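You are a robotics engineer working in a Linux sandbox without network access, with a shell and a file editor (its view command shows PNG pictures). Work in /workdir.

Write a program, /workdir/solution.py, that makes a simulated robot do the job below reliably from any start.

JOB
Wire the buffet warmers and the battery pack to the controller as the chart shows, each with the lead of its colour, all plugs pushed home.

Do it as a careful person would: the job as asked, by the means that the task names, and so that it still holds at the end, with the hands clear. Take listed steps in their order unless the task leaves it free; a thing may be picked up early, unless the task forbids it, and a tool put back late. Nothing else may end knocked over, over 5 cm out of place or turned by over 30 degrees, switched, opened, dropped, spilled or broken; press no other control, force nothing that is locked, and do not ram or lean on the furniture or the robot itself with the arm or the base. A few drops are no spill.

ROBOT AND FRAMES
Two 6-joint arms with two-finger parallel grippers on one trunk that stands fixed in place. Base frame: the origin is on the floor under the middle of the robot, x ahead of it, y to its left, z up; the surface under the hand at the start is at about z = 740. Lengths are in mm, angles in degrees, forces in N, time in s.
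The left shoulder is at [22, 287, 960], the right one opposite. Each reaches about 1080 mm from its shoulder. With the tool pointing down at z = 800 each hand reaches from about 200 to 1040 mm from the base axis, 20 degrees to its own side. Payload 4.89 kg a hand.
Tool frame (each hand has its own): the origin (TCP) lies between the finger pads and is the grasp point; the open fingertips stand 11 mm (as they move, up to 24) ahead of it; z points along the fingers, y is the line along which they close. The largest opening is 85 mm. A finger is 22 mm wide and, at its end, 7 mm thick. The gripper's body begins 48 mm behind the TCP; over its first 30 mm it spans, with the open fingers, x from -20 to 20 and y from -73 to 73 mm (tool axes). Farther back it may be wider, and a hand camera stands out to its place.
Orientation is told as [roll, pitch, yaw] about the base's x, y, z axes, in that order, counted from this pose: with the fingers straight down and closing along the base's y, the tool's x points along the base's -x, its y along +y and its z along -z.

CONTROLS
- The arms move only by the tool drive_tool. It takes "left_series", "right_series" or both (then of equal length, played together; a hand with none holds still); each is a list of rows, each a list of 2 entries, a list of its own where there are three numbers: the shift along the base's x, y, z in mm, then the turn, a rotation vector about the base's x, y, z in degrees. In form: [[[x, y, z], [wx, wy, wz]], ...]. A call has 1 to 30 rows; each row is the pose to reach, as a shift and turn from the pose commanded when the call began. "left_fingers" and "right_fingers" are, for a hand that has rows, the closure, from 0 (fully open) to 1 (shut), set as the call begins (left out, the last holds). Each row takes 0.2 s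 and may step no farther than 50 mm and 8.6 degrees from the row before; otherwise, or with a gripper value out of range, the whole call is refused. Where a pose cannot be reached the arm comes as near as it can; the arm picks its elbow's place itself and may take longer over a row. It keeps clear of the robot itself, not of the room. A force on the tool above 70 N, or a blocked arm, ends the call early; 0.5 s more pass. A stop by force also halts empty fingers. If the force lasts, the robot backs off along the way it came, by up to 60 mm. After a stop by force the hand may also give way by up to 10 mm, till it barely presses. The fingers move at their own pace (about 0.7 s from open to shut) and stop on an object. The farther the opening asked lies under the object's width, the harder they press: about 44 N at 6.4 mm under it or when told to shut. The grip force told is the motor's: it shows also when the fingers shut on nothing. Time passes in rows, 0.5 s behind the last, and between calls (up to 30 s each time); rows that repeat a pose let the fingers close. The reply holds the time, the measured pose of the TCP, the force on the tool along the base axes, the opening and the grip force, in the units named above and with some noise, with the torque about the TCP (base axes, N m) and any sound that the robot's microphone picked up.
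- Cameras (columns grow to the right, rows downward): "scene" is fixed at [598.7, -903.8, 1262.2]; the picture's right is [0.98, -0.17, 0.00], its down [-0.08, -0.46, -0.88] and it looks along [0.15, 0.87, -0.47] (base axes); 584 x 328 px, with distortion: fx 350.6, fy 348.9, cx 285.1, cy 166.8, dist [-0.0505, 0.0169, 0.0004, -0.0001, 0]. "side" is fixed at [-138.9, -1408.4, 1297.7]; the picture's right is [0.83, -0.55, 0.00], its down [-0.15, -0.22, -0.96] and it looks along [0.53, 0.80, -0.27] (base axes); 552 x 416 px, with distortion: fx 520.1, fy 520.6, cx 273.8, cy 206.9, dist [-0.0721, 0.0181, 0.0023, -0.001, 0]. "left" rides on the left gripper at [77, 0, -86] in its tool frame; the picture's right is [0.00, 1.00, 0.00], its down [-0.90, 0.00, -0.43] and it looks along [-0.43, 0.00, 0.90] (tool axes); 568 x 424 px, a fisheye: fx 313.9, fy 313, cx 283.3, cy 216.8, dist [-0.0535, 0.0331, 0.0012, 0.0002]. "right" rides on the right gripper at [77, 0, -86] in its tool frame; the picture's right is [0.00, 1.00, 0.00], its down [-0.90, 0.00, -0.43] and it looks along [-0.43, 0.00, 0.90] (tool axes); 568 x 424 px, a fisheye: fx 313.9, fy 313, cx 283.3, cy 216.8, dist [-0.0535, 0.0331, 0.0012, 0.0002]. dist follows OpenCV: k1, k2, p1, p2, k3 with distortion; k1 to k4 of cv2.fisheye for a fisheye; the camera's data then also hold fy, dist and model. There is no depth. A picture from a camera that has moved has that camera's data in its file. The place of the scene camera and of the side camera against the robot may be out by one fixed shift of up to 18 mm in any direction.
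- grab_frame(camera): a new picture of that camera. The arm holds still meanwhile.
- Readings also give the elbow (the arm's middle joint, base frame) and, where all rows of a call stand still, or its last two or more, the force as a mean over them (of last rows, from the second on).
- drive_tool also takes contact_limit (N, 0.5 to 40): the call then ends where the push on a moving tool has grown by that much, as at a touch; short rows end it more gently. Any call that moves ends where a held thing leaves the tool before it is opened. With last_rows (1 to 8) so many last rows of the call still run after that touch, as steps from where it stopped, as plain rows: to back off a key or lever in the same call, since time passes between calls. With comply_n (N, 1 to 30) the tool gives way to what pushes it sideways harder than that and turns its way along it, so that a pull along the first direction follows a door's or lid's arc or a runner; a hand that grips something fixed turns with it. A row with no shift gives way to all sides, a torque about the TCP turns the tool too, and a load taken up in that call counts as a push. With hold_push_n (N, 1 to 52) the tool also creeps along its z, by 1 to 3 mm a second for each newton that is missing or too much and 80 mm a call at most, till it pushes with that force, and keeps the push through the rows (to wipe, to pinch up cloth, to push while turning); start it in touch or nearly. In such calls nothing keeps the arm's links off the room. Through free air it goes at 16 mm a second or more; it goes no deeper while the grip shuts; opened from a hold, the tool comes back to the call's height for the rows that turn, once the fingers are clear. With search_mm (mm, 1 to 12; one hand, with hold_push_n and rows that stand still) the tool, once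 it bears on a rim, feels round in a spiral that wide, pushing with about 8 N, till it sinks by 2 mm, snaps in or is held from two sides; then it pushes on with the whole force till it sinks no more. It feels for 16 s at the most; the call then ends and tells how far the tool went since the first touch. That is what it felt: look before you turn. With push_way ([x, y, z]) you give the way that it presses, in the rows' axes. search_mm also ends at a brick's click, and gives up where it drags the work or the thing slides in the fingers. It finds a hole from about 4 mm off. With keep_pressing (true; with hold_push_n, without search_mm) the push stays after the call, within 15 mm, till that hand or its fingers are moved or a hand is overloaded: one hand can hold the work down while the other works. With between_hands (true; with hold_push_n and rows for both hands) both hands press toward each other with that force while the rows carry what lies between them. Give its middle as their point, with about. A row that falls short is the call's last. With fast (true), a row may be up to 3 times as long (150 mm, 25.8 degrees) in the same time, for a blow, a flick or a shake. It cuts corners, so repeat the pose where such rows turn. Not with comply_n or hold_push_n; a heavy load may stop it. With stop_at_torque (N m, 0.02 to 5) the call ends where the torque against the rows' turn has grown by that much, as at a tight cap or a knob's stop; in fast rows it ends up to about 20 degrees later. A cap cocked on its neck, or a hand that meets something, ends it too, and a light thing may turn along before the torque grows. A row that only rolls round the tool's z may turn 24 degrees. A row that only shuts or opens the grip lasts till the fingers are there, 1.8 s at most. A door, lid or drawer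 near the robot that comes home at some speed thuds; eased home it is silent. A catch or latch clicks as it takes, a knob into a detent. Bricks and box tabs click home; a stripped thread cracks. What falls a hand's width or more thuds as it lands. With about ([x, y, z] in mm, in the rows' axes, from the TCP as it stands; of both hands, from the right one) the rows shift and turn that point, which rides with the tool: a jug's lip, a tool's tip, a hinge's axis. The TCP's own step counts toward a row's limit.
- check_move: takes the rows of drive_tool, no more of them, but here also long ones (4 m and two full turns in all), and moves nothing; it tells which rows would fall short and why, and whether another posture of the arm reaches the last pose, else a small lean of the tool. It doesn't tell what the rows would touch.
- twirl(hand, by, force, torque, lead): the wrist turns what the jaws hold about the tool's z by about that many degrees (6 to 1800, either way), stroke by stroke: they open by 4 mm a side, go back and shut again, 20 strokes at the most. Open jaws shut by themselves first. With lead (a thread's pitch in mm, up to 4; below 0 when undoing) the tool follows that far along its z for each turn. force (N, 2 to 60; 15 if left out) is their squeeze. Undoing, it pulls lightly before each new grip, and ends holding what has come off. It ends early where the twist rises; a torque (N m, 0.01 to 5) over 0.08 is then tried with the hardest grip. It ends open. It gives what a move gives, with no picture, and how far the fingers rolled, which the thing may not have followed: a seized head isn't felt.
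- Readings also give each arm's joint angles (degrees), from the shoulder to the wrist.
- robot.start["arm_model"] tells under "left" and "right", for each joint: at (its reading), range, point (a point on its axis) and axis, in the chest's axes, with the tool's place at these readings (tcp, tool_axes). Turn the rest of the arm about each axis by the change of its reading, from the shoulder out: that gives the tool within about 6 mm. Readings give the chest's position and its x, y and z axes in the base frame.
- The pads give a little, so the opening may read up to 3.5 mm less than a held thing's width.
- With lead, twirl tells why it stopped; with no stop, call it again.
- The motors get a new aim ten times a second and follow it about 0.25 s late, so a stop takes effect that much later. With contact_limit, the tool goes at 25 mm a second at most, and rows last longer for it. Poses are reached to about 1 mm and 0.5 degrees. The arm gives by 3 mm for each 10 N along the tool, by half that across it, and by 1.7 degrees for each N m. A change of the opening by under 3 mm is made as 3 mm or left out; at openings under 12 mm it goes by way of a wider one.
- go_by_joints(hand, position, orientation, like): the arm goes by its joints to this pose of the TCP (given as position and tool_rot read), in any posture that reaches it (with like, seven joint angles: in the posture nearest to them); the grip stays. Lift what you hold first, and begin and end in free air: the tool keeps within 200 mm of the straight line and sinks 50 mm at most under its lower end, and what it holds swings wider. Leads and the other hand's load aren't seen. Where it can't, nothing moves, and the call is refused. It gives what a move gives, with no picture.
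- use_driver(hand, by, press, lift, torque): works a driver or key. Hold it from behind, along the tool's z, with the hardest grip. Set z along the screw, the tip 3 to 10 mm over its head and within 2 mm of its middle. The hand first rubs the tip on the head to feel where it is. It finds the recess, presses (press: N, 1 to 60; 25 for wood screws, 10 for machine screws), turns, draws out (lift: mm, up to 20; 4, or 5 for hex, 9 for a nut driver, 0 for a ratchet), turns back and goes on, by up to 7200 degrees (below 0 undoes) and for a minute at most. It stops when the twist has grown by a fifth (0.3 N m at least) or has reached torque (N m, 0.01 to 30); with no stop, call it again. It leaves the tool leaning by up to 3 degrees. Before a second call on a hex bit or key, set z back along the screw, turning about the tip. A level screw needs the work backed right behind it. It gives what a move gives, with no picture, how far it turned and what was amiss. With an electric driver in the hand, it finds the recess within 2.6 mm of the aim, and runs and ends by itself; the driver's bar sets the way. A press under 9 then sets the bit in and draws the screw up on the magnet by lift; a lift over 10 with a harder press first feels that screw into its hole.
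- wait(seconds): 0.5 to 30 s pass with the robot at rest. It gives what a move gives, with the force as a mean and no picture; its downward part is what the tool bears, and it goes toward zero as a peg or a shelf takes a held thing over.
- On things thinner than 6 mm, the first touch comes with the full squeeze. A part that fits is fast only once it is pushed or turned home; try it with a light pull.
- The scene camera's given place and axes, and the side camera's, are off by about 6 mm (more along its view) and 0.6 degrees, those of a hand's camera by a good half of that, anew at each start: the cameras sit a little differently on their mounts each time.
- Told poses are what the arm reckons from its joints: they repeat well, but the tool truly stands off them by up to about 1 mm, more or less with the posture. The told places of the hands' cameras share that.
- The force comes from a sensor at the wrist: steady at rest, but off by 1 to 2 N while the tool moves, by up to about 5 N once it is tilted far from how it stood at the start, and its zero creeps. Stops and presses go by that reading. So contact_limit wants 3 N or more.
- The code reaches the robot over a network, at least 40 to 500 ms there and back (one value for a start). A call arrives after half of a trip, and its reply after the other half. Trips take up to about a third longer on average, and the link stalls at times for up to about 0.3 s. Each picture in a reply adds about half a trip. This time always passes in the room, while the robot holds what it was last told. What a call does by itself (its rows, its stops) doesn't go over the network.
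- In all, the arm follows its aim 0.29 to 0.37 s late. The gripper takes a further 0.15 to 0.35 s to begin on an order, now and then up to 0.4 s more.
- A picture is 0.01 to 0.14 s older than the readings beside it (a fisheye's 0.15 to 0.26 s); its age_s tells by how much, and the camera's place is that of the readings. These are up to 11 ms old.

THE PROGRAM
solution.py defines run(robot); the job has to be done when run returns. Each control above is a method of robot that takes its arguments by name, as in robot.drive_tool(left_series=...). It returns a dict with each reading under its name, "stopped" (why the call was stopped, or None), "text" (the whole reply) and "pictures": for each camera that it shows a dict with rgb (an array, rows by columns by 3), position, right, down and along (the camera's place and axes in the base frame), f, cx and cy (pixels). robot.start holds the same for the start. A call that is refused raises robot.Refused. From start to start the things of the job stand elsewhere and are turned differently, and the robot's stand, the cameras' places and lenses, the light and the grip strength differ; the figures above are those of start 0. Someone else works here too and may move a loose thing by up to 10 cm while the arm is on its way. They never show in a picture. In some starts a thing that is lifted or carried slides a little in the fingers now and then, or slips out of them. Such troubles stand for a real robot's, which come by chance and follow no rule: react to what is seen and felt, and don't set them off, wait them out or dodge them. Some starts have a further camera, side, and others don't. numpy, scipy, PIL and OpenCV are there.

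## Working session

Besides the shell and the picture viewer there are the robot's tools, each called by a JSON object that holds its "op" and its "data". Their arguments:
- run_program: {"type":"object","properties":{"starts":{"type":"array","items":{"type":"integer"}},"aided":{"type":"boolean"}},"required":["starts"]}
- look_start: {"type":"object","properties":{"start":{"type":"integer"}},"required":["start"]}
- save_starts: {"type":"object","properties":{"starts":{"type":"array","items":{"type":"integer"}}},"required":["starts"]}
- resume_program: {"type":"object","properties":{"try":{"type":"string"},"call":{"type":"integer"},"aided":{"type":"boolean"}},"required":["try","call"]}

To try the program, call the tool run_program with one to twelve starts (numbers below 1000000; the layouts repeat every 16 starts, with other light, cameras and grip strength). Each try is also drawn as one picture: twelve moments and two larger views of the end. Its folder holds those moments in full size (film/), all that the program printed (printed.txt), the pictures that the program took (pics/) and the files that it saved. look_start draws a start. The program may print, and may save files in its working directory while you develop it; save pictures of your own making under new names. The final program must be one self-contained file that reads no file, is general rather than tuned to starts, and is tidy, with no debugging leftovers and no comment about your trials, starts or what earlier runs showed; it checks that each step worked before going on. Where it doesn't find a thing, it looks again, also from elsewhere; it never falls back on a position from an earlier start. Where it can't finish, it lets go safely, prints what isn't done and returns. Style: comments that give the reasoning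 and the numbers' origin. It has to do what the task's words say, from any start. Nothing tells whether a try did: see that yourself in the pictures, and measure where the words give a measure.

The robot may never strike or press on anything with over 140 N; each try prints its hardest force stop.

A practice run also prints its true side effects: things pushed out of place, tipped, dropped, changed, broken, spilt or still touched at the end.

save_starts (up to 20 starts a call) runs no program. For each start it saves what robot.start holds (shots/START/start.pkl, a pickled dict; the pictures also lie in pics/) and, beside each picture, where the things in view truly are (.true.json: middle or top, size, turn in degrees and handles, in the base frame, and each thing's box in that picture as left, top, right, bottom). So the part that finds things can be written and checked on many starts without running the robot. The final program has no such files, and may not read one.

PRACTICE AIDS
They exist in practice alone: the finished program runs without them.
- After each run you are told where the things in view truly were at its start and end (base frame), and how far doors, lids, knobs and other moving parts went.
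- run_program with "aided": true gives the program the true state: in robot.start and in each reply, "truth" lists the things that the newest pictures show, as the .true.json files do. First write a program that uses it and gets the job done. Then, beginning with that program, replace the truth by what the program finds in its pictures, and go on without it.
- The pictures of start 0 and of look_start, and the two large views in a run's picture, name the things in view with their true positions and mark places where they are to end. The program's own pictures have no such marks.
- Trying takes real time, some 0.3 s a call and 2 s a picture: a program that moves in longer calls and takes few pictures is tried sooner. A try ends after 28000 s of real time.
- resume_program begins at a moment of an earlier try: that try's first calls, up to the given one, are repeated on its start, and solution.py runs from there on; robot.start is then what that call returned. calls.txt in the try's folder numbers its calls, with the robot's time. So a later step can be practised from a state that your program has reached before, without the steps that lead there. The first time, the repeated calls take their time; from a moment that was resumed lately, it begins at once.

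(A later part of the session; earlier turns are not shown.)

```bash
cd /workdir && ls && cat build.sh && wc -l p/*.py && cat p/10_base.py
```

```text
X.pkl
build.sh
cl.py
dev.py
e
ed.py
ins.py
land.py
mont.py
p
pics
runs
shots
show.py
solution.py
src
start0
t1.py
t10.py
t11.py
t12.py
t13.py
t14.py
t15.py
t16.py
t17.py
t18.py
t2.py
t20.py
t21.py
t22.py
t3.py
t4.py
t5.py
t6.py
t7.py
t8.py
t9.py
tr.py
v
cd /workdir; cat p/[0-9]*.py p/dev_footer.py > solution.py && python -c "import solution"
  305 p/10_base.py
   42 p/20_colour.py
  150 p/30_sockets.py
  246 p/40_leads.py
  105 p/50_chart.py
   79 p/60_grasp.py
  238 p/70_job.py
  386 p/80_wiring.py
   33 p/collect.py
   36 p/dev_footer.py
 1620 total
import copy
import itertools
from collections import Counter, namedtuple

import cv2
import numpy as np
from scipy import ndimage
from scipy.optimize import least_squares
from scipy.sparse.csgraph import connected_components, dijkstra
from scipy.spatial import cKDTree
from scipy.spatial.transform import Rotation

HANDS = ("left", "right")
SIDE = {"left": 1.0, "right": -1.0}
UP = np.array([0.0, 0.0, 1.0])
TOOL_DOWN = np.diag([-1.0, 1.0, -1.0])

# The gripper and its camera, from the robot's description (mm, degrees).
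FULL_OPENING = 85.0
FINGER_TIP = 23.0           # ahead of the TCP at openings of 14 to 30 mm
FINGER_HALF_WIDTH = 11.0
FINGER_THICKNESS = 7.0
CAMERA_PLACE = np.array([77.0, 0.0, -86.0])
CAMERA_LEAN = 25.5          # the camera looks this far toward the fingers


# ---------------------------------------------------------------- geometry
# The jaws always close level, so a pose is (x, y, z, heading, tilt): the fingers
# point down and lean by the tilt toward the heading, and the camera trails behind.

def unit(v):
    return v / (np.linalg.norm(v, axis=-1, keepdims=True) + 1e-12)


def way(heading):
    return np.array([np.cos(np.radians(heading)), np.sin(np.radians(heading)), 0.0])


def heading_of(v):
    return float(np.degrees(np.arctan2(v[1], v[0])))


def wrapped(angle):
    return (angle + 180.0) % 360.0 - 180.0


def frame(heading, pitch=0.0, roll=0.0):
    """Axes (ahead, left, up) as columns; a positive pitch raises the nose."""
    return Rotation.from_euler("ZYX", [heading, -pitch, roll], degrees=True).as_matrix()


def tool_axes(pose):
    return frame(pose[3], pose[4]) @ TOOL_DOWN


def pose_for(point, heading, tilt, carried=(0.0, 0.0, 0.0)):
    """The pose that puts `carried`, a point of the tool frame, at `point`."""
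    axes = frame(heading, tilt) @ TOOL_DOWN
    return np.r_[np.asarray(point, float) - axes @ carried, heading, tilt]


def shifted(pose, shift):
    return np.r_[pose[:3] + shift, pose[3:]]


def corners(*ranges):
    return np.array(list(itertools.product(*ranges)), float)


class Arm:
    """Closed-form reach of one arm, with its lengths taken from the arm model."""

    def __init__(self, start, hand):
        model = start["arm_model"][hand]
        chest = np.array(start["chest axes"])
        points = np.array(model["point"]) @ chest + start["chest position"]
        axes = np.array(model["axis"]) @ chest
        tcp = np.array(model["tcp"]) @ chest + start["chest position"]
        normal = axes[1] * np.sign(np.cross(tcp - points[0], axes[1])[2])
        self.base = points[0]
        self.offset = (points[5] - self.base) @ normal
        self.length = sum(np.linalg.norm(np.cross(points[k + 1] - points[k], normal)) for k in (2, 3))
        self.wrist_link = abs((points[6] - points[5]) @ axes[5])
        self.hand_length = abs((tcp - points[5]) @ axes[6])

    def _wrist(self, pose):
        return pose[:3] - self.hand_length * tool_axes(pose)[:, 2] - self.base

    def plane(self, pose):
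        """Heading of the upright plane in which the upper arm and the forearm lie."""
        wrist = self._wrist(pose)
        return heading_of(wrist) - np.degrees(np.arcsin(np.clip(self.offset / np.hypot(*wrist[:2]), -1, 1)))

    def unwound(self, pose):
        """The same pose, its heading counted so that the last joint stays in range."""
        plane = self.plane(pose)
        return np.r_[pose[:3], plane + wrapped(pose[3] - plane), pose[4]]

    def spare(self, pose):
        """Reach left over in mm; negative where the pose should not be asked for."""
        plane = self.plane(pose)
        normal, axes = way(plane + 90), tool_axes(pose)
        link = unit(np.cross(axes[:, 2], normal))
        if -axes[:, 0] @ link < np.cos(np.radians(168)):    # the last joint ends at 175
            return -100.0
        span = np.linalg.norm(self._wrist(pose) - self.offset * normal - self.wrist_link * link)
        return self.length - 12.0 - span    # 12 mm short of straight bends the elbow by 20


# ---------------------------------------------------------------- pictures

class View:
    """One picture of a hand's fisheye camera, with the hand's pose at that moment."""

    def __init__(self, picture, tcp, axes, opening):
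        self.rgb = np.ascontiguousarray(picture["rgb"], np.uint8)
        self.tcp, self.tool, self.opening = tcp, axes, opening
        self.focal = np.array([picture["f"], picture["fy"]])
        self.middle = np.array([picture["cx"], picture["cy"]])
        self.lens = np.r_[picture["dist"][3::-1], 1.0]
        u, _, vt = np.linalg.svd(np.array([picture["right"], picture["down"], picture["along"]]).T)
        self.place, self.axes = np.array(picture["position"], float), u @ vt

    def corrected(self, mount):
        """With the mount's error applied: a shift and a turn in the camera's own axes."""
        view = copy.copy(self)
        view.place = self.place + self.axes @ mount[:3]
        view.axes = self.axes @ Rotation.from_rotvec(mount[3:], degrees=True).as_matrix()
        return view

    def project(self, points):
        q = (points - self.place) @ self.axes
        off = np.hypot(q[..., 0], q[..., 1]) + 1e-9
        angle = np.arctan2(off, q[..., 2])
        radius = angle * np.polyval(self.lens, angle * angle)
        return q[..., :2] * (radius / off)[..., None] * self.focal + self.middle

    def rays(self, pixels):
        flat = (pixels - self.middle) / self.focal
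        radius = np.linalg.norm(flat, axis=-1, keepdims=True) + 1e-12
        angle = radius
        for _ in range(8):
            angle = radius / np.polyval(self.lens, angle * angle)
        return np.concatenate([flat * np.sin(angle) / radius, np.cos(angle)], -1) @ self.axes.T

    def on_level(self, pixels, z):
        rays = self.rays(pixels)
        return self.place + rays * (z - self.place[2]) / np.minimum(rays[..., 2:], -1e-3)

    def scale(self, points):
        """Pixels per mm at these points."""
        return self.focal[0] / np.linalg.norm(points - self.place, axis=-1)

    def sample(self, image, points, outside=0.0):
        return read_pixels(image, self.project(points), outside)

    def outline(self, blocks):
        """Mask of convex blocks, each given by its corners."""
        mask = np.zeros(self.rgb.shape[:2], np.uint8)
        share = np.linspace(0, 1, 7)[:, None, None, None]
        for block in blocks:
            # The lens bends straight edges, so points between the corners are drawn too.
            points = (block[:, None] * share + block[None] * (1 - share)).reshape(-1, 3)
            points = points[unit(points - self.place) @ self.axes[:, 2] > 0.1]
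            if len(points) > 2:
                cv2.fillConvexPoly(mask, cv2.convexHull(np.round(self.project(points)).astype(np.int32)), 1)
        return mask > 0

    def hand_mask(self):
        """Where the own pads, links and palm fill the picture (traced from its pictures)."""
        gap = self.opening / 2
        tip = 22.0 - 13.0 * (self.opening / FULL_OPENING) ** 2.5
        blocks = [corners((-21, 21), (-45, 45), (-90, -63))]
        for side in (1, -1):
            pad = corners((-12, 12), (gap, gap + 8), (tip - 40, tip))
            back = np.vstack([corners((-8, 8), (gap + 7, gap + 15), (tip - 8,)),
                              corners((-13, 13), (gap, gap + 25), (tip - 42,))])
            links = np.vstack([corners((-19, 19), (gap, gap + 32), (tip - 41,)), corners((-19, 19), (6, 80), (-82,))])
            blocks += [block * (1, side, 1) for block in (pad, back, links)]
        return self.outline([block @ self.tool.T + self.tcp for block in blocks])


def read_pixels(image, pixels, outside=0.0):
    return ndimage.map_coordinates(image, [pixels[..., 1], pixels[..., 0]], output=np.float32, order=1, cval=outside)


def find_mount(views):
    """The camera's error on its mount, from pictures of the room in differing poses.

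    Two rays to the same speck must meet. The mount is the shift and turn for which
    they miss least. Returns it with the standard error of its shift (mm).
    """
    sift, specks = cv2.SIFT_create(contrastThreshold=0.02), []
    for view in views:
        free = cv2.erode(np.uint8(~view.hand_mask()), np.ones((15, 15), np.uint8))
        spots, looks = sift.detectAndCompute(cv2.cvtColor(view.rgb, cv2.COLOR_RGB2GRAY), free)
        specks.append((view.rays(np.array([s.pt for s in spots]).reshape(-1, 2)) @ view.axes, looks))
    pairs = [(i, j, specks[i][0][best.queryIdx], specks[j][0][best.trainIdx])
             for i, j in itertools.combinations(range(len(views)), 2)
             if min(len(specks[i][0]), len(specks[j][0])) > 1
             and np.linalg.norm(views[i].place - views[j].place) > 30
             for best, second in cv2.BFMatcher().knnMatch(specks[i][1], specks[j][1], k=2)
             if best.distance < 0.75 * second.distance]
    if len(pairs) < 100:
        return np.zeros(6), np.inf
    first, second, rays_a, rays_b = (np.array(column) for column in zip(*pairs))
    told_axes, told_places = np.array([v.axes for v in views]), np.array([v.place for v in views])

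    def misses(mount):
        axes = told_axes @ Rotation.from_rotvec(mount[3:], degrees=True).as_matrix()
        places = told_places + told_axes @ mount[:3]
        a, b = np.einsum("nij,nj->ni", axes[first], rays_a), np.einsum("nij,nj->ni", axes[second], rays_b)
        base = places[second] - places[first]
        across_a, across_b = np.cross(base, a), np.cross(base, b)
        return views[0].focal[0] * (across_a * b).sum(1) / np.sqrt((across_a ** 2 + across_b ** 2).sum(1))

    mount = np.zeros(6)
    for gate in (20.0, 8.0, 3.0, 1.5):      # pixels; false matches drop out step by step
        kept = abs(misses(mount)) < gate
        if kept.sum() < 50:
            return np.zeros(6), np.inf
        fit = least_squares(lambda m: misses(m)[kept], mount, loss="cauchy", f_scale=gate / 4)
        mount = fit.x
    return mount, np.sqrt(np.trace(np.linalg.pinv(fit.jac.T @ fit.jac)[:3, :3])) * np.std(fit.fun)


# ---------------------------------------------------------------- the robot

class Rig:
    """The robot's controls in terms of absolute poses."""

    def __init__(self, robot):
        self.robot, self.reading = robot, robot.start
        self.arms = {hand: Arm(robot.start, hand) for hand in HANDS}
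        self.mounts = {hand: np.zeros(6) for hand in HANDS}
        self.sounds = Counter()     # a plug snaps as it goes home, and pops as it comes out

    def place(self, hand):
        return np.array(self.reading[hand + "_position"], float)

    def axes(self, hand):
        return Rotation.from_euler("xyz", self.reading[hand + "_tool_rot"], degrees=True).as_matrix() @ TOOL_DOWN

    def pose(self, hand):
        _, pitch, yaw = self.reading[hand + "_tool_rot"]
        return np.r_[self.place(hand), yaw, -pitch]

    def force(self, hand):
        return np.array(self.reading.get(hand + "_mean force") or self.reading[hand + "_contact_force"], float)

    def opening(self, hand):
        return float(self.reading[hand + "_gripper_width"])

    def view(self, hand, picture):
        return View(picture, self.place(hand), self.axes(hand), self.opening(hand)).corrected(self.mounts[hand])

    def look(self, hand):
        return self.view(hand, self.robot.grab_frame(camera=hand)["pictures"][hand])

    def drive(self, **arguments):
        """Returns whether the call ran to its end."""
        self.reading = self.robot.drive_tool(**arguments)
        self.sounds.update({sound: str(self.reading.get("heard")).count(sound) for sound in ("snap", "pop")})
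        return not self.reading["stopped"]

    def move_both(self, goals, step=40.0, opening=None, settle=3, eased=False, **options):
        """Straight moves of one or both hands; `step` is mm per row.

        The arm lags by up to 0.37 s and a picture by 0.26 s more, so `settle` rows of
        standing still follow where the next thing is a picture or a precise reading.
        An eased move starts and ends slowly, so that what hangs from the hand doesn't swing.
        """
        paths = {h: (self.arms[h].unwound(self.pose(h)), self.arms[h].unwound(np.asarray(goal, float)))
                 for h, goal in goals.items()}
        count = max(max(np.linalg.norm((b - a)[:3]) / step, np.linalg.norm((b - a)[3:]) / 7.0, 1.0)
                    for a, b in paths.values())
        shares = np.r_[np.linspace(0, 1, int(np.ceil(1.5 * count + 5 if eased else count)) + 1)[1:], np.ones(settle)]
        if eased:
            shares = shares ** 2 * (3 - 2 * shares)
        if len(shares) > 30:
            halfway = {h: (a + b) / 2 for h, (a, b) in paths.items()}
            return (self.move_both(halfway, step, opening, 0, eased, **options)
                    and all(np.linalg.norm(self.place(h) - halfway[h][:3]) < 20 for h in goals)
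                    and self.move_both(goals, step, None, settle, eased, **options))
        for hand, (a, b) in paths.items():
            poses = a + shares[:, None] * (b - a)
            turns = Rotation.from_matrix([tool_axes(p) @ self.axes(hand).T for p in poses]).as_rotvec(degrees=True)
            options[hand + "_series"] = np.stack([poses[:, :3] - a[:3], turns], 1).tolist()
            if opening is not None:
                options[hand + "_fingers"] = 1.0 - opening / FULL_OPENING
        return self.drive(**options)

    def move(self, hand, goal, **options):
        return self.move_both({hand: goal}, **options)

    def nudge(self, hand, shift=(0.0, 0.0, 0.0), rows=1, settle=2, **options):
        """Shift the aim, not the measured pose: under load the arm gives and the two differ."""
        shares = np.r_[np.arange(1, rows + 1) / rows, np.ones(settle)]
        options[hand + "_series"] = [[(share * np.asarray(shift)).tolist(), [0.0, 0.0, 0.0]] for share in shares]
        return self.drive(**options)

    def grip(self, hand, opening):
        """Set the jaws and wait out their delay of up to 0.75 s. Returns the opening."""
        self.nudge(hand, settle=5, **{hand + "_fingers": 1.0 - opening / FULL_OPENING})
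        return self.opening(hand)
```

```bash
cd /workdir && cat p/70_job.py
```

```text
# ---------------------------------------------------------------- the workplace

TABLE = 740.0               # as the task tells; the sockets' height then refines it
TABLE_DEPTH = 270.0         # from its near edge to the front of a box that stands against the rail
TRAVEL_HEIGHT = 150.0       # of the TCP over the table: a held plug passes 25 mm over the tallest box
SEATED = 16.0               # from a box's front to the middle of a plug that is home
SNAG, BUMP = 7.0, 12.0      # N that end a move: a lead weighs under 1, and the reading is off by up to 5

# Poses for the left hand; the right one mirrors them. The first looks take in the table's
# length, with the large turns that the calibration of the camera's mount needs.
FIRST_LOOKS = ((690, 340, 930, 0, 35), (690, 140, 930, 0, 35), (760, 190, 930, -70, 10), (780, 150, 1000, 0, 0),
               (640, 300, 1000, 0, 0), (760, 260, 930, 70, 10), (700, 440, 930, 0, 30))
REST = (480, 520, 1000, 0, 0)


def mirrored(pose, hand):
    return np.array(pose, float) * (1, SIDE[hand], 1, SIDE[hand], 1)


class Setback(Exception):
    """A step did not work; the message says what was seen or felt."""


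class Socket:
    def __init__(self, colour, box, offset=0.0):
        self.colour, self.box, self.offset, self.filled = colour, box, offset, False

    def __str__(self):
        return f"{self.colour} plug in the {self.box.kind}"

    def point(self, before=0.0):
        return self.box.socket(self.offset) - before * way(self.box.heading)

    def plug(self):
        return Plug(self.colour, self.point(SEATED), self.box.heading)

    def put(self, point, heading):
        """The socket was found here: its box has moved with it."""
        self.box.heading = heading
        self.box.front[:2] += (point - self.point())[:2]


class Workplace:
    """What stands and lies on the table, and how the hands get about over it and look at it."""

    def __init__(self, robot):
        self.rig, self.table, self.edge = Rig(robot), TABLE, 0.0
        self.boxes, self.sockets = [], []
        self.whole = None               # the latest survey of the whole table
        self.places = {}                # where each colour's free plugs were last seen or laid

    def sockets_of(self, colour, filled):
        return [socket for socket in self.sockets if socket.colour == colour and socket.filled == filled]

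    # ------------------------------------------------------------ getting about

    def rise(self, hand):
        pose = self.rig.pose(hand)
        if pose[2] < self.table + TRAVEL_HEIGHT - 8:
            self.rig.move(hand, shifted(pose, UP * (self.table + TRAVEL_HEIGHT - pose[2])), step=30.0, settle=0)

    def park(self, hand):
        if np.linalg.norm(self.rig.place(hand) - mirrored(REST, hand)[:3]) > 20:
            self.rise(hand)
            self.rig.move(hand, mirrored(REST, hand), settle=0)

    def travel(self, hand, goal, **options):
        """Up, across and down with an empty hand, the other one out of the way."""
        level = self.table + TRAVEL_HEIGHT
        self.park(HANDS[1 - HANDS.index(hand)])
        self.rise(hand)
        if goal[2] < level - 5:
            self.rig.move(hand, shifted(goal, UP * (level - goal[2])), settle=0, **options)
            options.update(step=20.0, contact_limit=BUMP)
        self.rig.move(hand, goal, **options)

    def reaches(self, hand, pose):
        arm = self.rig.arms[hand]
        return min(arm.spare(pose), arm.spare(shifted(pose, UP * 120))) > 0

    def room(self, pose, opening):
        """The hand's distance from the boxes and from the plugs that stick out of them."""
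        points = hand_shape(opening) @ tool_axes(pose).T + pose[:3]
        gaps = [box.distance(points).min() for box in self.boxes]
        points[:, 2] = np.maximum(points[:, 2], self.table + SOCKET_HEIGHT)     # it comes down past them
        return min(gaps + [s.plug().distance(points).min() - PLUG_HALF_WIDTH for s in self.sockets if s.filled])

    def serves(self, hand, socket, lean):
        """Whether the hand can push a plug home there, also if the box slides back to the rail."""
        before = min(socket.point()[0] - self.edge - TABLE_DEPTH, 0.0)
        return self.reaches(hand, pose_for(socket.point(before), socket.box.heading, lean, (0, 0, FINGER_TIP - 2)))

    # ------------------------------------------------------------ looking

    def survey(self, views, earlier=None):
        return Survey((earlier.sights if earlier else []) + [Sight(view, self.boxes, self.table) for view in views], self.table)

    def look_with_both(self, poses, shift=(0.0, 0.0, 0.0)):
        views = {hand: [] for hand in HANDS}
        for hand in HANDS:
            self.rise(hand)
        for pose in poses:
            self.rig.move_both({hand: shifted(mirrored(pose, hand), shift) for hand in HANDS}, opening=FULL_OPENING)
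            for hand in HANDS:
                views[hand].append(self.rig.look(hand))
        return views

    def look_at(self, point, turn=0.0):
        """Three pictures of a place, from the corners of a triangle over it."""
        hand = min(HANDS, key=lambda h: np.linalg.norm(point - self.rig.arms[h].base)
                   + 0.15 * np.linalg.norm(point - self.rig.place(h)))
        arm, views = self.rig.arms[hand], []
        heading, height = heading_of(point - arm.base) / 2 + turn, TRAVEL_HEIGHT - CAMERA_PLACE[2]
        for back, aside in ((175.0, 0.0), (50.0, 85.0), (50.0, -85.0)):
            for farther in np.arange(back, back + 300, 10):
                eye = np.r_[point[:2], self.table + height] - farther * way(heading) + aside * way(heading + 90)
                tilt = max(0.0, np.degrees(np.arctan2(farther, height)) - 16.0)
                pose = pose_for(eye, heading, tilt, CAMERA_PLACE)
                if arm.spare(pose) > 0:
                    break
            self.travel(hand, pose, opening=FULL_OPENING)
            views.append(self.rig.look(hand))
        return views

    def look_over_table(self):
        """Survey the strip between the table's edge and the boxes."""
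        middle = (self.boxes[0].front[1] + self.boxes[-1].front[1]) / 2
        views = self.look_with_both(((70, 440, 225, 0, 0), (150, 290, 225, 0, 0), (70, 140, 225, 0, 0)),
                                    (self.edge, middle, self.table))
        return self.note_leads(views["left"] + views["right"])

    def note_leads(self, views):
        self.whole = self.survey(views)
        self.places = {colour: [plug.centre for plug in self.free_plugs(self.whole, colour)]
                       for colour in COLOURS if self.sockets_of(colour, False)}
        note('seen', {c: np.round(p).astype(int).tolist() for c, p in self.places.items()})
        return self.whole

    def free_plugs(self, survey, colour):
        return [plug for plug in survey.plugs(colour)
                if all(np.linalg.norm(plug.centre - s.point(SEATED)) > 22 for s in self.sockets_of(colour, True))]

    def find_appliances(self):
        """Calibrate the hand cameras and find the six boxes; returns the pictures that did it."""
        told = {hand: [] for hand in HANDS}
        for shift in ((0, 0, 0), (-40, 70, 10), (30, -70, 20), (-100, 0, 30)):
            views = []
            for hand, more in self.look_with_both(FIRST_LOOKS, shift).items():
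                told[hand] += more
            mounts = {hand: find_mount(told[hand]) for hand in HANDS}
            note('mount left', *mounts['left'], 'mount right', *mounts['right'])
            for hand, (mount, _) in mounts.items():
                views += [view.corrected(mount) for view in told[hand]]
            self.boxes = find_boxes(views, self.table)
            note('boxes', *[(b.kind, np.round(b.front, 1).tolist(), round(float(b.heading), 1)) for b in self.boxes])
            if (Counter(box.kind for box in self.boxes) == {"warmer": 4, "controller": 1, "battery": 1}
                    and max(error for _, error in mounts.values()) < 1.0):
                self.rig.mounts = {hand: mount for hand, (mount, _) in mounts.items()}
                return views
        raise Setback("the controller, four warmers and the battery pack were not all found")

    def take_stock(self):
        views = self.find_appliances()
        self.table = float(np.median([box.front[2] for box in self.boxes])) - SOCKET_HEIGHT
        self.edge = max(box.front[0] for box in self.boxes) - TABLE_DEPTH
        for box in self.boxes:
            box.front[2] = self.table + SOCKET_HEIGHT
        controller = next(box for box in self.boxes if box.kind == "controller")
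        others = [box for box in self.boxes if box is not controller]
        names, chart_views = [name_on(box, views) for box in others], []
        for aside, height, tilt in ((0, 320, 58), (-90, 340, 54), (90, 340, 54), (40, 390, 45), (-40, 300, 62)):
            point = np.array([self.edge + TABLE_DEPTH - 50, controller.front[1] + aside, self.table + height])
            hand = "left" if point[1] > -40 else "right"
            self.travel(hand, pose_for(point, 0.0, tilt))
            chart_views.append(self.rig.look(hand))
            chart = read_chart(chart_views, controller, names, self.table)
            if chart:
                break
        else:
            raise Setback("the chart could not be read")
        for colour, (port, k) in chart.items():
            self.sockets += [Socket(colour, controller, (2 - port) * PORT_PITCH), Socket(colour, others[k])]
        self.note_leads([view for view in views if view.tool[2, 2] < -0.85])

    def find_lead(self, colour, turn):
        """A fresh survey of the lead, its free plugs and, failing those, the end of what shows of its cable."""
        places, looked, survey = self.places.get(colour, [])[:1], [], None
        for attempt in range(5):
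            if attempt == 1 and not places:
                survey = Survey(self.look_over_table().sights + (survey.sights if survey else []), self.table)
                places, looked = self.likely_places(survey, colour), []
            place = next((p for p in places if all(np.linalg.norm((p - q)[:2]) > 60 for q in looked)), None)
            if place is not None:
                looked.append(place)
                survey = self.survey(self.look_at(place, turn + 30.0 * (attempt % 2)), survey)
                plugs = self.free_plugs(survey, colour)
                note('find', colour, place, *[np.r_[p.centre, p.heading, p.pitch, p.roll, p.agreement * 100] for p in plugs])
                near = [plug for plug in plugs if np.linalg.norm((plug.centre - place)[:2]) < 100]
                if near:
                    self.places[colour] = [plug.centre for plug in plugs]
                    return survey, near, [plug.centre for plug in near]
                places = self.likely_places(survey, colour) if attempt else [plug.centre for plug in plugs]
        self.places[colour] = []
        if not self.likely_places(survey, colour):
            raise Setback("the lead is nowhere to be seen")
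        return survey, [], self.likely_places(survey, colour)[-1:]

    def likely_places(self, survey, colour):
        """The lead's free plugs, its thickest spot away from the sockets, and last its far end."""
        cloud, seats = survey.cloud(colour), [s.point(SEATED) for s in self.sockets_of(colour, True)]
        loose = cloud[np.all([np.linalg.norm(cloud[:, :3] - seat, axis=1) > 40 for seat in seats + [np.zeros(3)]], 0)]
        if not len(loose):
            return []
        runs = survey.runs(colour, min(loose[:, :3], key=lambda p: np.linalg.norm(p - (seats + [loose[0, :3]])[0])))
        return ([plug.centre for plug in self.free_plugs(survey, colour)] + [p[:3] for p in loose[:1] if p[3] > 4]
                + [cloud[np.argmax(np.where(np.isfinite(runs), runs, 0)), :3]])

    def match_rings(self, box, rings, views, slack):
        """Move the box, by `slack` mm at most, so that its empty sockets fall on the rings. Returns whether any do."""
        own = [s for s in self.sockets if s.box is box and not s.filled]
        rings = [ring for ring in rings if min(self.sockets, key=lambda s: np.linalg.norm(s.point() - ring)).box is box]
        trials = []
        for ring, socket, turn in itertools.product(rings, own, np.arange(-30.0, 30.1, 0.5) if len(own) > 1 else [0.0]):
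            shift = np.linalg.norm(ring - socket.point())
            if shift < slack:
                expected = [ring + (s.offset - socket.offset) * way(box.heading + turn + 90) for s in own]
                misses = np.minimum(cKDTree(rings).query(expected)[0], 6.0)
                trials.append((misses.sum() + shift / 30 + abs(turn) / 30, ring, socket, box.heading + turn, (misses < 3).sum()))
        if trials:
            _, ring, socket, heading, matched = min(trials, key=lambda trial: trial[0])
            note('ring', ring - socket.point(), box.heading, heading, matched, len(own))
            moved = np.linalg.norm(ring - socket.point()) > 6
            socket.put(ring, heading)
            if moved and matched < 2:
                socket.put(ring, face_heading(views, box))
        return bool(trials)
```

```bash
cd /workdir && sed -n 1,330p p/80_wiring.py
```

```text
# ---------------------------------------------------------------- the job
# A lead that is dragged along the table sweeps others aside, and its springy cable can
# shove the far plug over the edge. So a lead is lifted clear by one plug and let down
# again on the way to the socket, which leaves its other plug on top, on a chosen spot.

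HANG = 60.0                 # a lead hangs down this far behind the jaws that hold its plug
BEND = 115.0                # a plugged lead reaches the table this far before its socket
CLEAR = 100.0               # the hand goes this much higher than a lead is long, so that it passes over wired ones
PUSH, FIRM_PUSH = 26.0, 38.0    # N: twice what such a plug takes, and about what the jaws can pass on
SETBACKS_ALLOWED = 9        # for each lead


class Wiring(Workplace):
    def __init__(self, robot):
        super().__init__(robot)
        self.setbacks, self.failed_grips = Counter(), []
        self.least_width = 0.0          # of what the jaws are meant to hold

    # ------------------------------------------------------------ planning

    def usable(self, grips):
        """The grips that fit between the boxes, once for each hand that reaches them."""
        found = []
        for grip in grips:
            room = self.room(grip.pose, grip.opening)
            if room > 3:
                tried = sum(np.exp(-np.linalg.norm((grip.pose - pose)[:3]) / 15) for pose in self.failed_grips)
                cost = grip.cost + 4.0 * tried + max(8.0 - room, 0.0) / 3
                found += [grip._replace(hand=hand, cost=cost) for hand in HANDS if self.reaches(hand, grip.pose)]
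        return found

    def plan(self, colour, survey, plugs, ends):
        """The best grip, its socket, whether it is fit to plug with, and where the other plug is to land."""
        sockets = self.sockets_of(colour, False)
        grips = [grip for plug in plugs for grip in self.usable(plug_grips(survey, plug))]
        if min((grip.cost for grip in grips), default=np.inf) > 5:
            grips += [grip for end in ends for grip in self.usable(cable_grips(survey, colour, end))]
        options = []
        for hand, socket in itertools.product({grip.hand for grip in grips}, sockets):
            cost, landing = self.landing(hand, socket) if len(sockets) == 2 else (0.0, None)
            cost -= SIDE[hand] * socket.point()[1] / 1000
            leans = [lean for lean in PLUGGING_LEANS if self.serves(hand, socket, lean)]
            for grip in grips:
                direct = not grip.run and grip.lean in leans
                if grip.hand == hand and np.isfinite(cost):
                    options.append((grip.cost + cost + 5.0 * (not direct), grip, socket, direct, landing))
        if not options:
            raise Setback("the lead can't be reached where it lies")
        return min(options, key=lambda option: option[0])[1:]

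    def spots(self):
        """Points of the table that are safely inside its edges."""
        return corners(self.edge + np.arange(70, TABLE_DEPTH - 50, 15),
                       np.arange(self.boxes[-1].front[1] + 10, self.boxes[0].front[1] + 50, 15), (self.table + PLUG_HALF_WIDTH,))

    def crowding(self, plug, scatter):
        """What it costs that other leads lie near a plug laid there, to within `scatter` along it."""
        clutter = np.vstack([self.whole.cloud(colour) for colour in COLOURS if colour != plug.colour])
        reach = PLUG_HALF_LENGTH + scatter
        gaps = plug.distance(np.c_[clutter[:, :2], np.full(len(clutter), plug.centre[2])], reach, reach) - 2 * clutter[:, 3]
        return (35.0 - gaps.min(initial=35.0)) / 10 + abs(plug.centre[0] - self.edge - TABLE_DEPTH / 2) / 50

    def takeable(self, plug, sockets):
        """Whether a plug lying there can be taken straight to one of the sockets."""
        pose = grip_pose(plug.centre, plug.heading, PLUGGING_LEANS[0], self.table)
        return self.room(pose, 26.0) > 25 and any(
            self.rig.arms[hand].spare(pose) > 40 and self.serves(hand, socket, PLUGGING_LEANS[-1]) for hand in HANDS for socket in sockets)

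    def hoisted(self, hand, foot, height):
        """The pose from which a lead hangs down over `foot`, or None. The arm gets higher with the hand tilted."""
        arm, top = self.rig.arms[hand], np.r_[foot[:2], self.table + height]
        heading = 0.8 * heading_of(top - arm.base)
        poses = (pose_for(top + HANG * np.cos(np.radians(tilt - 15)) * way(heading), heading, tilt) for tilt in (30.0, 45.0, 60.0, 75.0))
        return next((pose for pose in poses if arm.spare(pose) > 5), None)

    def landing(self, hand, socket):
        """Where to let the far plug down on the way to this socket, with its cost."""
        other = next(s for s in self.sockets_of(socket.colour, False) if s is not socket)
        length, bend, options = LEAD_LENGTHS[socket.colour], socket.point(BEND), []
        for point in self.spots():
            # The cable is to lie nearly straight, toward the other socket so that it won't cross itself.
            slack = length - np.linalg.norm((point - bend)[:2])
            if 140 < slack < 0.62 * length:
                plug = Plug(socket.colour, point, heading_of(point - bend))
                crossed = (point - bend)[1] * (other.point() - socket.point())[1] < 0
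                options.append((self.crowding(plug, 25.0) + abs(slack - 170) / 100 + 4.0 * crossed, plug))
        return next(((cost, plug) for cost, plug in sorted(options, key=lambda option: option[0])
                     if self.hoisted(hand, plug.at((PIN_TIP + 10, 0, 0)), length + CLEAR) is not None and self.takeable(plug, [other])),
                    (np.inf, None))

    # ------------------------------------------------------------ handling

    def pick(self, survey, grip):
        """Take hold. Returns the grip as it came to be."""
        rig, hand, pose, plug = self.rig, grip.hand, grip.pose, grip.plug
        self.travel(hand, shifted(pose, UP * 45), opening=grip.opening)
        if not grip.run:
            sight = Sight(rig.look(hand), self.boxes, self.table)
            outline = sight.outline(plug)
            if len(outline) > 10 and np.median(abs(sight.misses(plug, outline, 0.0))) > 3:
                raise Setback("the plug no longer lies where it was seen")
            plug, _ = Survey(survey.sights + [sight], self.table).fit(plug)
            note('refit', np.r_[plug.centre, plug.heading, plug.pitch, plug.roll])
            if plug.centre[2] < self.table + PLUG_HALF_WIDTH + 2 and abs(plug.pitch) < 4:
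                plug = Plug(plug.colour, np.r_[plug.centre[:2], self.table + PLUG_HALF_WIDTH], plug.heading)
            pose = pose + np.r_[(plug.centre - grip.plug.centre)[:2], 0.0, wrapped(plug.heading - grip.plug.heading), 0.0]
        if not rig.move(hand, pose, step=4.0, settle=1, contact_limit=SNAG):
            rig.move(hand, shifted(rig.pose(hand), UP * 1.2), settle=1)
        if rig.place(hand)[2] > pose[2] + 7:
            raise Setback("the fingers met something on their way down")
        # A plug held by its edges is as wide as one with a cable beside it, so it passes only where none is near.
        widest = 20.5 if fouling(pose, grip.opening, clutter_round(survey, plug, SLEEVE_END + 8, PIN_TIP, 8.5)) < -3 else 16.0
        width = rig.grip(hand, 0.0)
        if not (1.0 < width < 7.5 if grip.run else 12.0 < width < widest):
            self.let_go(hand, grip.opening)
            raise Setback(f"the jaws closed on {width:.1f} mm")
        self.least_width = 0.7 if grip.run else 11.5
        return grip._replace(pose=rig.pose(hand), plug=plug)

    def carry(self, hand, pose, step=20.0, settle=0, **options):
        arrived = self.rig.move(hand, pose, step=step, settle=settle, **options)
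        if self.rig.opening(hand) < self.least_width:
            raise Setback("the lead slipped from the jaws")
        if not arrived:
            raise Setback("the hand was held up on its way")

    def let_go(self, hand, opening=26.0):
        self.rig.grip(hand, opening)
        self.rig.move(hand, shifted(self.rig.pose(hand), -35 * self.rig.axes(hand)[:, 2]), step=12.0, settle=0)
        self.rise(hand)

    def lift(self, grip):
        """Slowly up, leaving slack to a plug that is in already."""
        goal = np.r_[grip.pose[:2], max(self.table + TRAVEL_HEIGHT, grip.pose[2] + 40), grip.pose[3:]]
        for socket in self.sockets_of(grip.plug.colour, True):
            span = goal[:3] - socket.point(SEATED)
            excess = np.linalg.norm(span) + grip.run + 70 - LEAD_LENGTHS[socket.colour]
            goal[:2] -= unit(span[:2]) * np.clip(excess, 0, 60)
        self.carry(grip.hand, goal, contact_limit=SNAG - 2)

    def drape(self, grip, socket, landing):
        """Lift the whole lead, and let it down from the landing spot toward the socket."""
        hand, height = grip.hand, LEAD_LENGTHS[socket.colour] - grip.run + CLEAR
        foot = landing.at((PIN_TIP + 10, 0, 0))
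        poses = [self.hoisted(hand, point, height) for point in np.linspace((self.edge + 150, grip.pose[1]), foot[:2], 8)]
        self.carry(hand, next(pose for pose in poses if pose is not None), step=30.0, contact_limit=SNAG)
        self.carry(hand, poses[-1], step=40.0, eased=True)
        self.carry(hand, shifted(poses[-1], -UP * 35), settle=2)
        self.rig.robot.grab_frame(camera='scene')  # note
        # The hand is under way when the pin touches down, so the plug tips over with its cable toward the socket.
        before = socket.point(65.0) + (0.0, 32 * np.sign(foot[1] - socket.point()[1]), TRAVEL_HEIGHT - SOCKET_HEIGHT)
        self.carry(hand, pose_for(before, socket.box.heading, PLUGGING_LEANS[0]))
        self.places[socket.colour] = [landing.centre]

    def lay_down(self, grip, anchor):
        """Lay the held plug where it can be taken properly, its cable running to `anchor` so that it won't spring round."""
        hand, plug, here = grip.hand, grip.plug, self.rig.pose(grip.hand)
        carried, turned = (plug.centre - grip.pose[:3]) @ tool_axes(grip.pose), grip.pose[3] - plug.heading
        options = []
        for point, heading in itertools.product(self.spots(), range(-120, 121, 30)):
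            distance = np.linalg.norm((point - grip.run * way(heading) - here[:3])[:2])
            if distance < 300:
                spot = Plug(plug.colour, point, heading)
                options.append((self.crowding(spot, 0.0) + distance / 150 + abs(wrapped(heading + turned - here[3])) / 180
                                + (wrapped(heading - heading_of(point - anchor)) / 50) ** 2
                                + max(200.0 - np.linalg.norm(point - anchor), 0.0) / 40
                                + 3.0 * (np.linalg.norm(point - plug.centre) < 40), spot))
        for _, spot in sorted(options, key=lambda option: option[0]):
            pose = pose_for(spot.centre + UP * (5.0 if grip.run else 1.0), spot.heading + turned, grip.lean, carried)
            # A plug that dangles must touch down first, and is drawn straight as the hand sinks.
            above = shifted(pose, max(grip.run - 50, 0.0) * way(spot.heading) + UP * max(grip.run, TRAVEL_HEIGHT - 25))
            if (self.takeable(spot, self.sockets_of(plug.colour, False)) and self.room(pose, 30.0) > 20
                    and self.reaches(hand, pose) and self.rig.arms[hand].spare(above) > 0 and pose[0] > self.edge + 40
                    and all(np.linalg.norm(p[:3] - s.point(60.0)) < LEAD_LENGTHS[s.colour] - grip.run - 110
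                            for s in self.sockets_of(plug.colour, True) for p in (pose, above))):
                note('lay', np.r_[spot.centre, spot.heading])
                self.carry(hand, above, contact_limit=SNAG)
                self.carry(hand, shifted(pose, UP * 15), contact_limit=BUMP)
                self.rig.move(hand, pose, step=4.0, settle=1, contact_limit=SNAG)
                self.places[plug.colour] = [spot.centre]
                return
        raise Setback("there is no clear spot to lay the plug on")

    def put_back(self, grip):
        """After a mishap: bring down what is still in the jaws, so that it doesn't fall."""
        rig, hand = self.rig, grip.hand
        if rig.opening(hand) > 0.5:
            rig.move(hand, np.r_[grip.pose[:2], min(rig.place(hand)[2], self.table + TRAVEL_HEIGHT), grip.pose[3:]], step=20.0, settle=0)
            rig.move(hand, shifted(grip.pose, UP * 6), step=10.0, settle=0, contact_limit=SNAG)

    # ------------------------------------------------------------ plugging in

    def find_socket(self, hand, socket, lean, carried):
        """Look at the socket past the held plug, first from the side that its cable trails to."""
        other = next(s for s in self.sockets if s.colour == socket.colour and s is not socket)
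        side, box, level, views = np.sign((other.point() - socket.point())[1]), socket.box, self.table + SOCKET_HEIGHT, []
        for before, aside, height in ((55, 32, 85), (55, -32, 85), (160, -50, 130), (160, 50, 130), (55, 32, 85), (55, -32, 85)):
            heading = box.heading
            self.carry(hand, pose_for(socket.point(before) + side * aside * way(heading + 90) + height * UP, heading, lean, carried), settle=3)
            views.append(self.rig.look(hand))
            rings = [views[-1].on_level(pixel, level) for likeness, pixel, _ in rings_in(views[-1], level, box.front, 130.0, heading)
                     if likeness > 0.65]
            if before < 100 and self.match_rings(box, rings, views[-1:], 20.0):
                ring = min(rings, key=lambda r: np.linalg.norm(r - socket.point()))
                if np.linalg.norm(ring - socket.point()) < 4:
                    socket.put(ring, box.heading)
                    return
            if len(views) == 4:         # the box is not where it stood
                self.match_rings(box, [ring for ring, _ in empty_sockets(views, self.table)], views, 130.0)
        raise Setback("the socket doesn't show")

    def push(self, hand, inward, force, travel):
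        """Straight ahead till the plug snaps in or won't go on."""
        rig, snaps = self.rig, self.rig.sounds["snap"]
        for length in np.diff(np.r_[0.0, np.arange(20.0, travel - 4, 10.0), travel]):
            spare = force + rig.force(hand) @ inward
            if (rig.sounds["snap"] > snaps or spare < 3
                    or not rig.nudge(hand, length * inward, rows=int(length / 2), contact_limit=min(spare, force))):
                break
        if rig.sounds["snap"] > snaps and not rig.reading["stopped"] and -rig.force(hand) @ inward < 15:
            rig.nudge(hand, 3.0 * inward, rows=2)       # the snap comes 1.5 mm before the plug bottoms
        note('PUSH', rig.sounds["snap"] > snaps, rig.force(hand))
        self.ease(hand)

    def ease(self, hand):
        """Take the load off the arm, which gives by 0.3 mm for each newton, so that it won't spring on."""
        self.rig.nudge(hand, 0.3 * self.rig.force(hand) * (1, 1, 0))

    def wedged(self, hand, inward):
        """A light pull: the socket grips a pin that is more than half way in."""
        self.rig.nudge(hand, -3.5 * inward, settle=3)
        gripped = self.rig.force(hand) @ inward > 4.5
        self.ease(hand)
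        return gripped

    def rock(self, hand, inward, tip, angle):
        """Lean on the plug with some 20 N and tip it about its pin, so that it passes through straight."""
        shares = [(0.5, 0.0)] + [(1.0, share) for share in (0.0, 0.2, 0.4, 0.6, 0.8, 1.0, 0.5, 0.0, 0.0, 0.0)]
        rows = [[(8.0 * load * inward).tolist(), (angle * share * np.cross(inward, UP)).tolist()] for load, share in shares]
        self.rig.drive(about=(self.rig.axes(hand) @ tip - 4.0 * inward).tolist(), **{hand + "_series": rows})
        note('ROCK', angle, dict(self.rig.sounds), self.rig.force(hand))

    def work_home(self, hand, inward, tip, snaps):
        """Get a plug home from just before its hole. Returns whether the socket holds it.

        Pulling a wedged plug out would drag the box along. It is rocked instead, and if
        that fails, let go for a moment so that the socket sets it nearly straight.
        """
        rig = self.rig
        for force in (PUSH, PUSH, FIRM_PUSH):
            # A box is hardly harder to slide than a plug to push in; if it does, the rail behind it holds it.
            travel = max(self.edge + TABLE_DEPTH - rig.place(hand)[0], 0.0) + 30.0
            self.push(hand, inward, force, 6.0 if rig.sounds["snap"] > snaps else travel)
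            if rig.sounds["snap"] > snaps or not self.wedged(hand, inward):
                return rig.sounds["snap"] > snaps
            for angle in (-7.0, 7.0):
                self.rock(hand, inward, tip, angle)
                self.ease(hand)
                if rig.sounds["snap"] > snaps:
                    return True
            rig.grip(hand, 22.0)
            rig.nudge(hand, -1.5 * inward)
            if rig.grip(hand, 0.0) < 10:
                raise Setback("the plug fell out of the socket")
        return True

    def plug_in(self, grip, socket):
        """Returns whether the socket holds the plug; if not, it is drawn back and still in the jaws.

        The hole catches a pin that is 2 mm off, and the plug goes home only within 4 degrees. The jaws
        leave its height and pitch in doubt, so later tries feel for the hole and vary the pitch.
        """
        rig, hand = self.rig, grip.hand
        lean = grip.pose[4] - grip.plug.pitch
        carried, tip = (grip.plug.at([(0, 0, 0), (PIN_TIP, 0, 0)]) - grip.pose[:3]) @ tool_axes(grip.pose) * (1, 0, 1)
        for pitch in (0.0, 4.0, -6.0):
            self.find_socket(hand, socket, lean, carried)
            heading, inward, snaps = socket.box.heading, way(socket.box.heading), rig.sounds["snap"]
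            self.carry(hand, pose_for(socket.point(20.0) + 20 * UP, heading, lean + pitch, tip), contact_limit=BUMP)
            self.carry(hand, pose_for(socket.point(5.0), heading, lean + pitch, tip), step=8.0, settle=1)
            if pitch:
                rig.nudge(hand, settle=4, hold_push_n=10.0, push_way=inward.tolist(), search_mm=7.0)
            socket.filled = self.work_home(hand, inward, tip, snaps)
            reached = rig.place(hand) + rig.axes(hand) @ tip
            note('PUSHED', socket, bool(pitch), rig.sounds["snap"] > snaps, (reached - socket.point(SEATED - PIN_TIP)) @ frame(heading), rig.force(hand))
            if socket.filled:
                socket.put(reached - (PIN_TIP - SEATED) * inward, heading)
                return True
            socket.put(socket.point(min((socket.point() - reached) @ inward, 0.0)), heading)
            self.carry(hand, shifted(rig.pose(hand), -25 * inward), step=5.0)
        self.carry(hand, shifted(rig.pose(hand), 85 * UP - 20 * inward))
        return False

    def press_again(self, socket):
        """Feel whether the plug is still there, and push it home."""
        rig, heading = self.rig, socket.box.heading
        hands = sorted(HANDS, key=lambda hand: -SIDE[hand] * socket.point()[1])
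        hand, lean = max(itertools.product(hands, PLUGGING_LEANS), key=lambda choice: self.serves(choice[0], socket, choice[1]))
        self.travel(hand, pose_for(socket.point(SEATED + 4), heading, lean, (0, 0, FINGER_TIP - 3)), opening=30.0)
        if rig.grip(hand, 0.0) > 10:
            self.push(hand, way(heading), PUSH, 14.0)
        elif rig.place(hand)[2] < socket.point()[2] + FINGER_TIP + 2:
            socket.filled = False
        note('PRESSED', socket, rig.opening(hand), dict(rig.sounds))
        self.let_go(hand)

    def advance(self, colour):
        """Plug in one end of the lead, or lay it so that this can be done."""
        survey, plugs, ends = self.find_lead(colour, (0.0, -40.0, 40.0)[self.setbacks[colour] % 3])
        grip, socket, direct, landing = self.plan(colour, survey, plugs, ends)
        note('PLAN', socket, grip.hand, grip.cost, grip.pose, grip.opening, grip.lean, grip.run, direct, landing and np.r_[landing.centre[:2], landing.heading])
        self.failed_grips.append(grip.pose)
        grip = self.pick(survey, grip)
        try:
            self.lift(grip)
            if landing:
                self.drape(grip, socket, landing)
            if not (direct and self.plug_in(grip, socket)):
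                self.lay_down(grip, landing.centre if landing else self.sockets_of(colour, True)[0].point(BEND))
        except Setback:
            self.places[colour] = []
            self.put_back(grip)
            raise
        finally:
            self.let_go(grip.hand)
        self.failed_grips.pop()
        if not socket.filled:
            raise Setback("the plug did not snap in" if direct else "the plug had to be laid down for a better grip")
```

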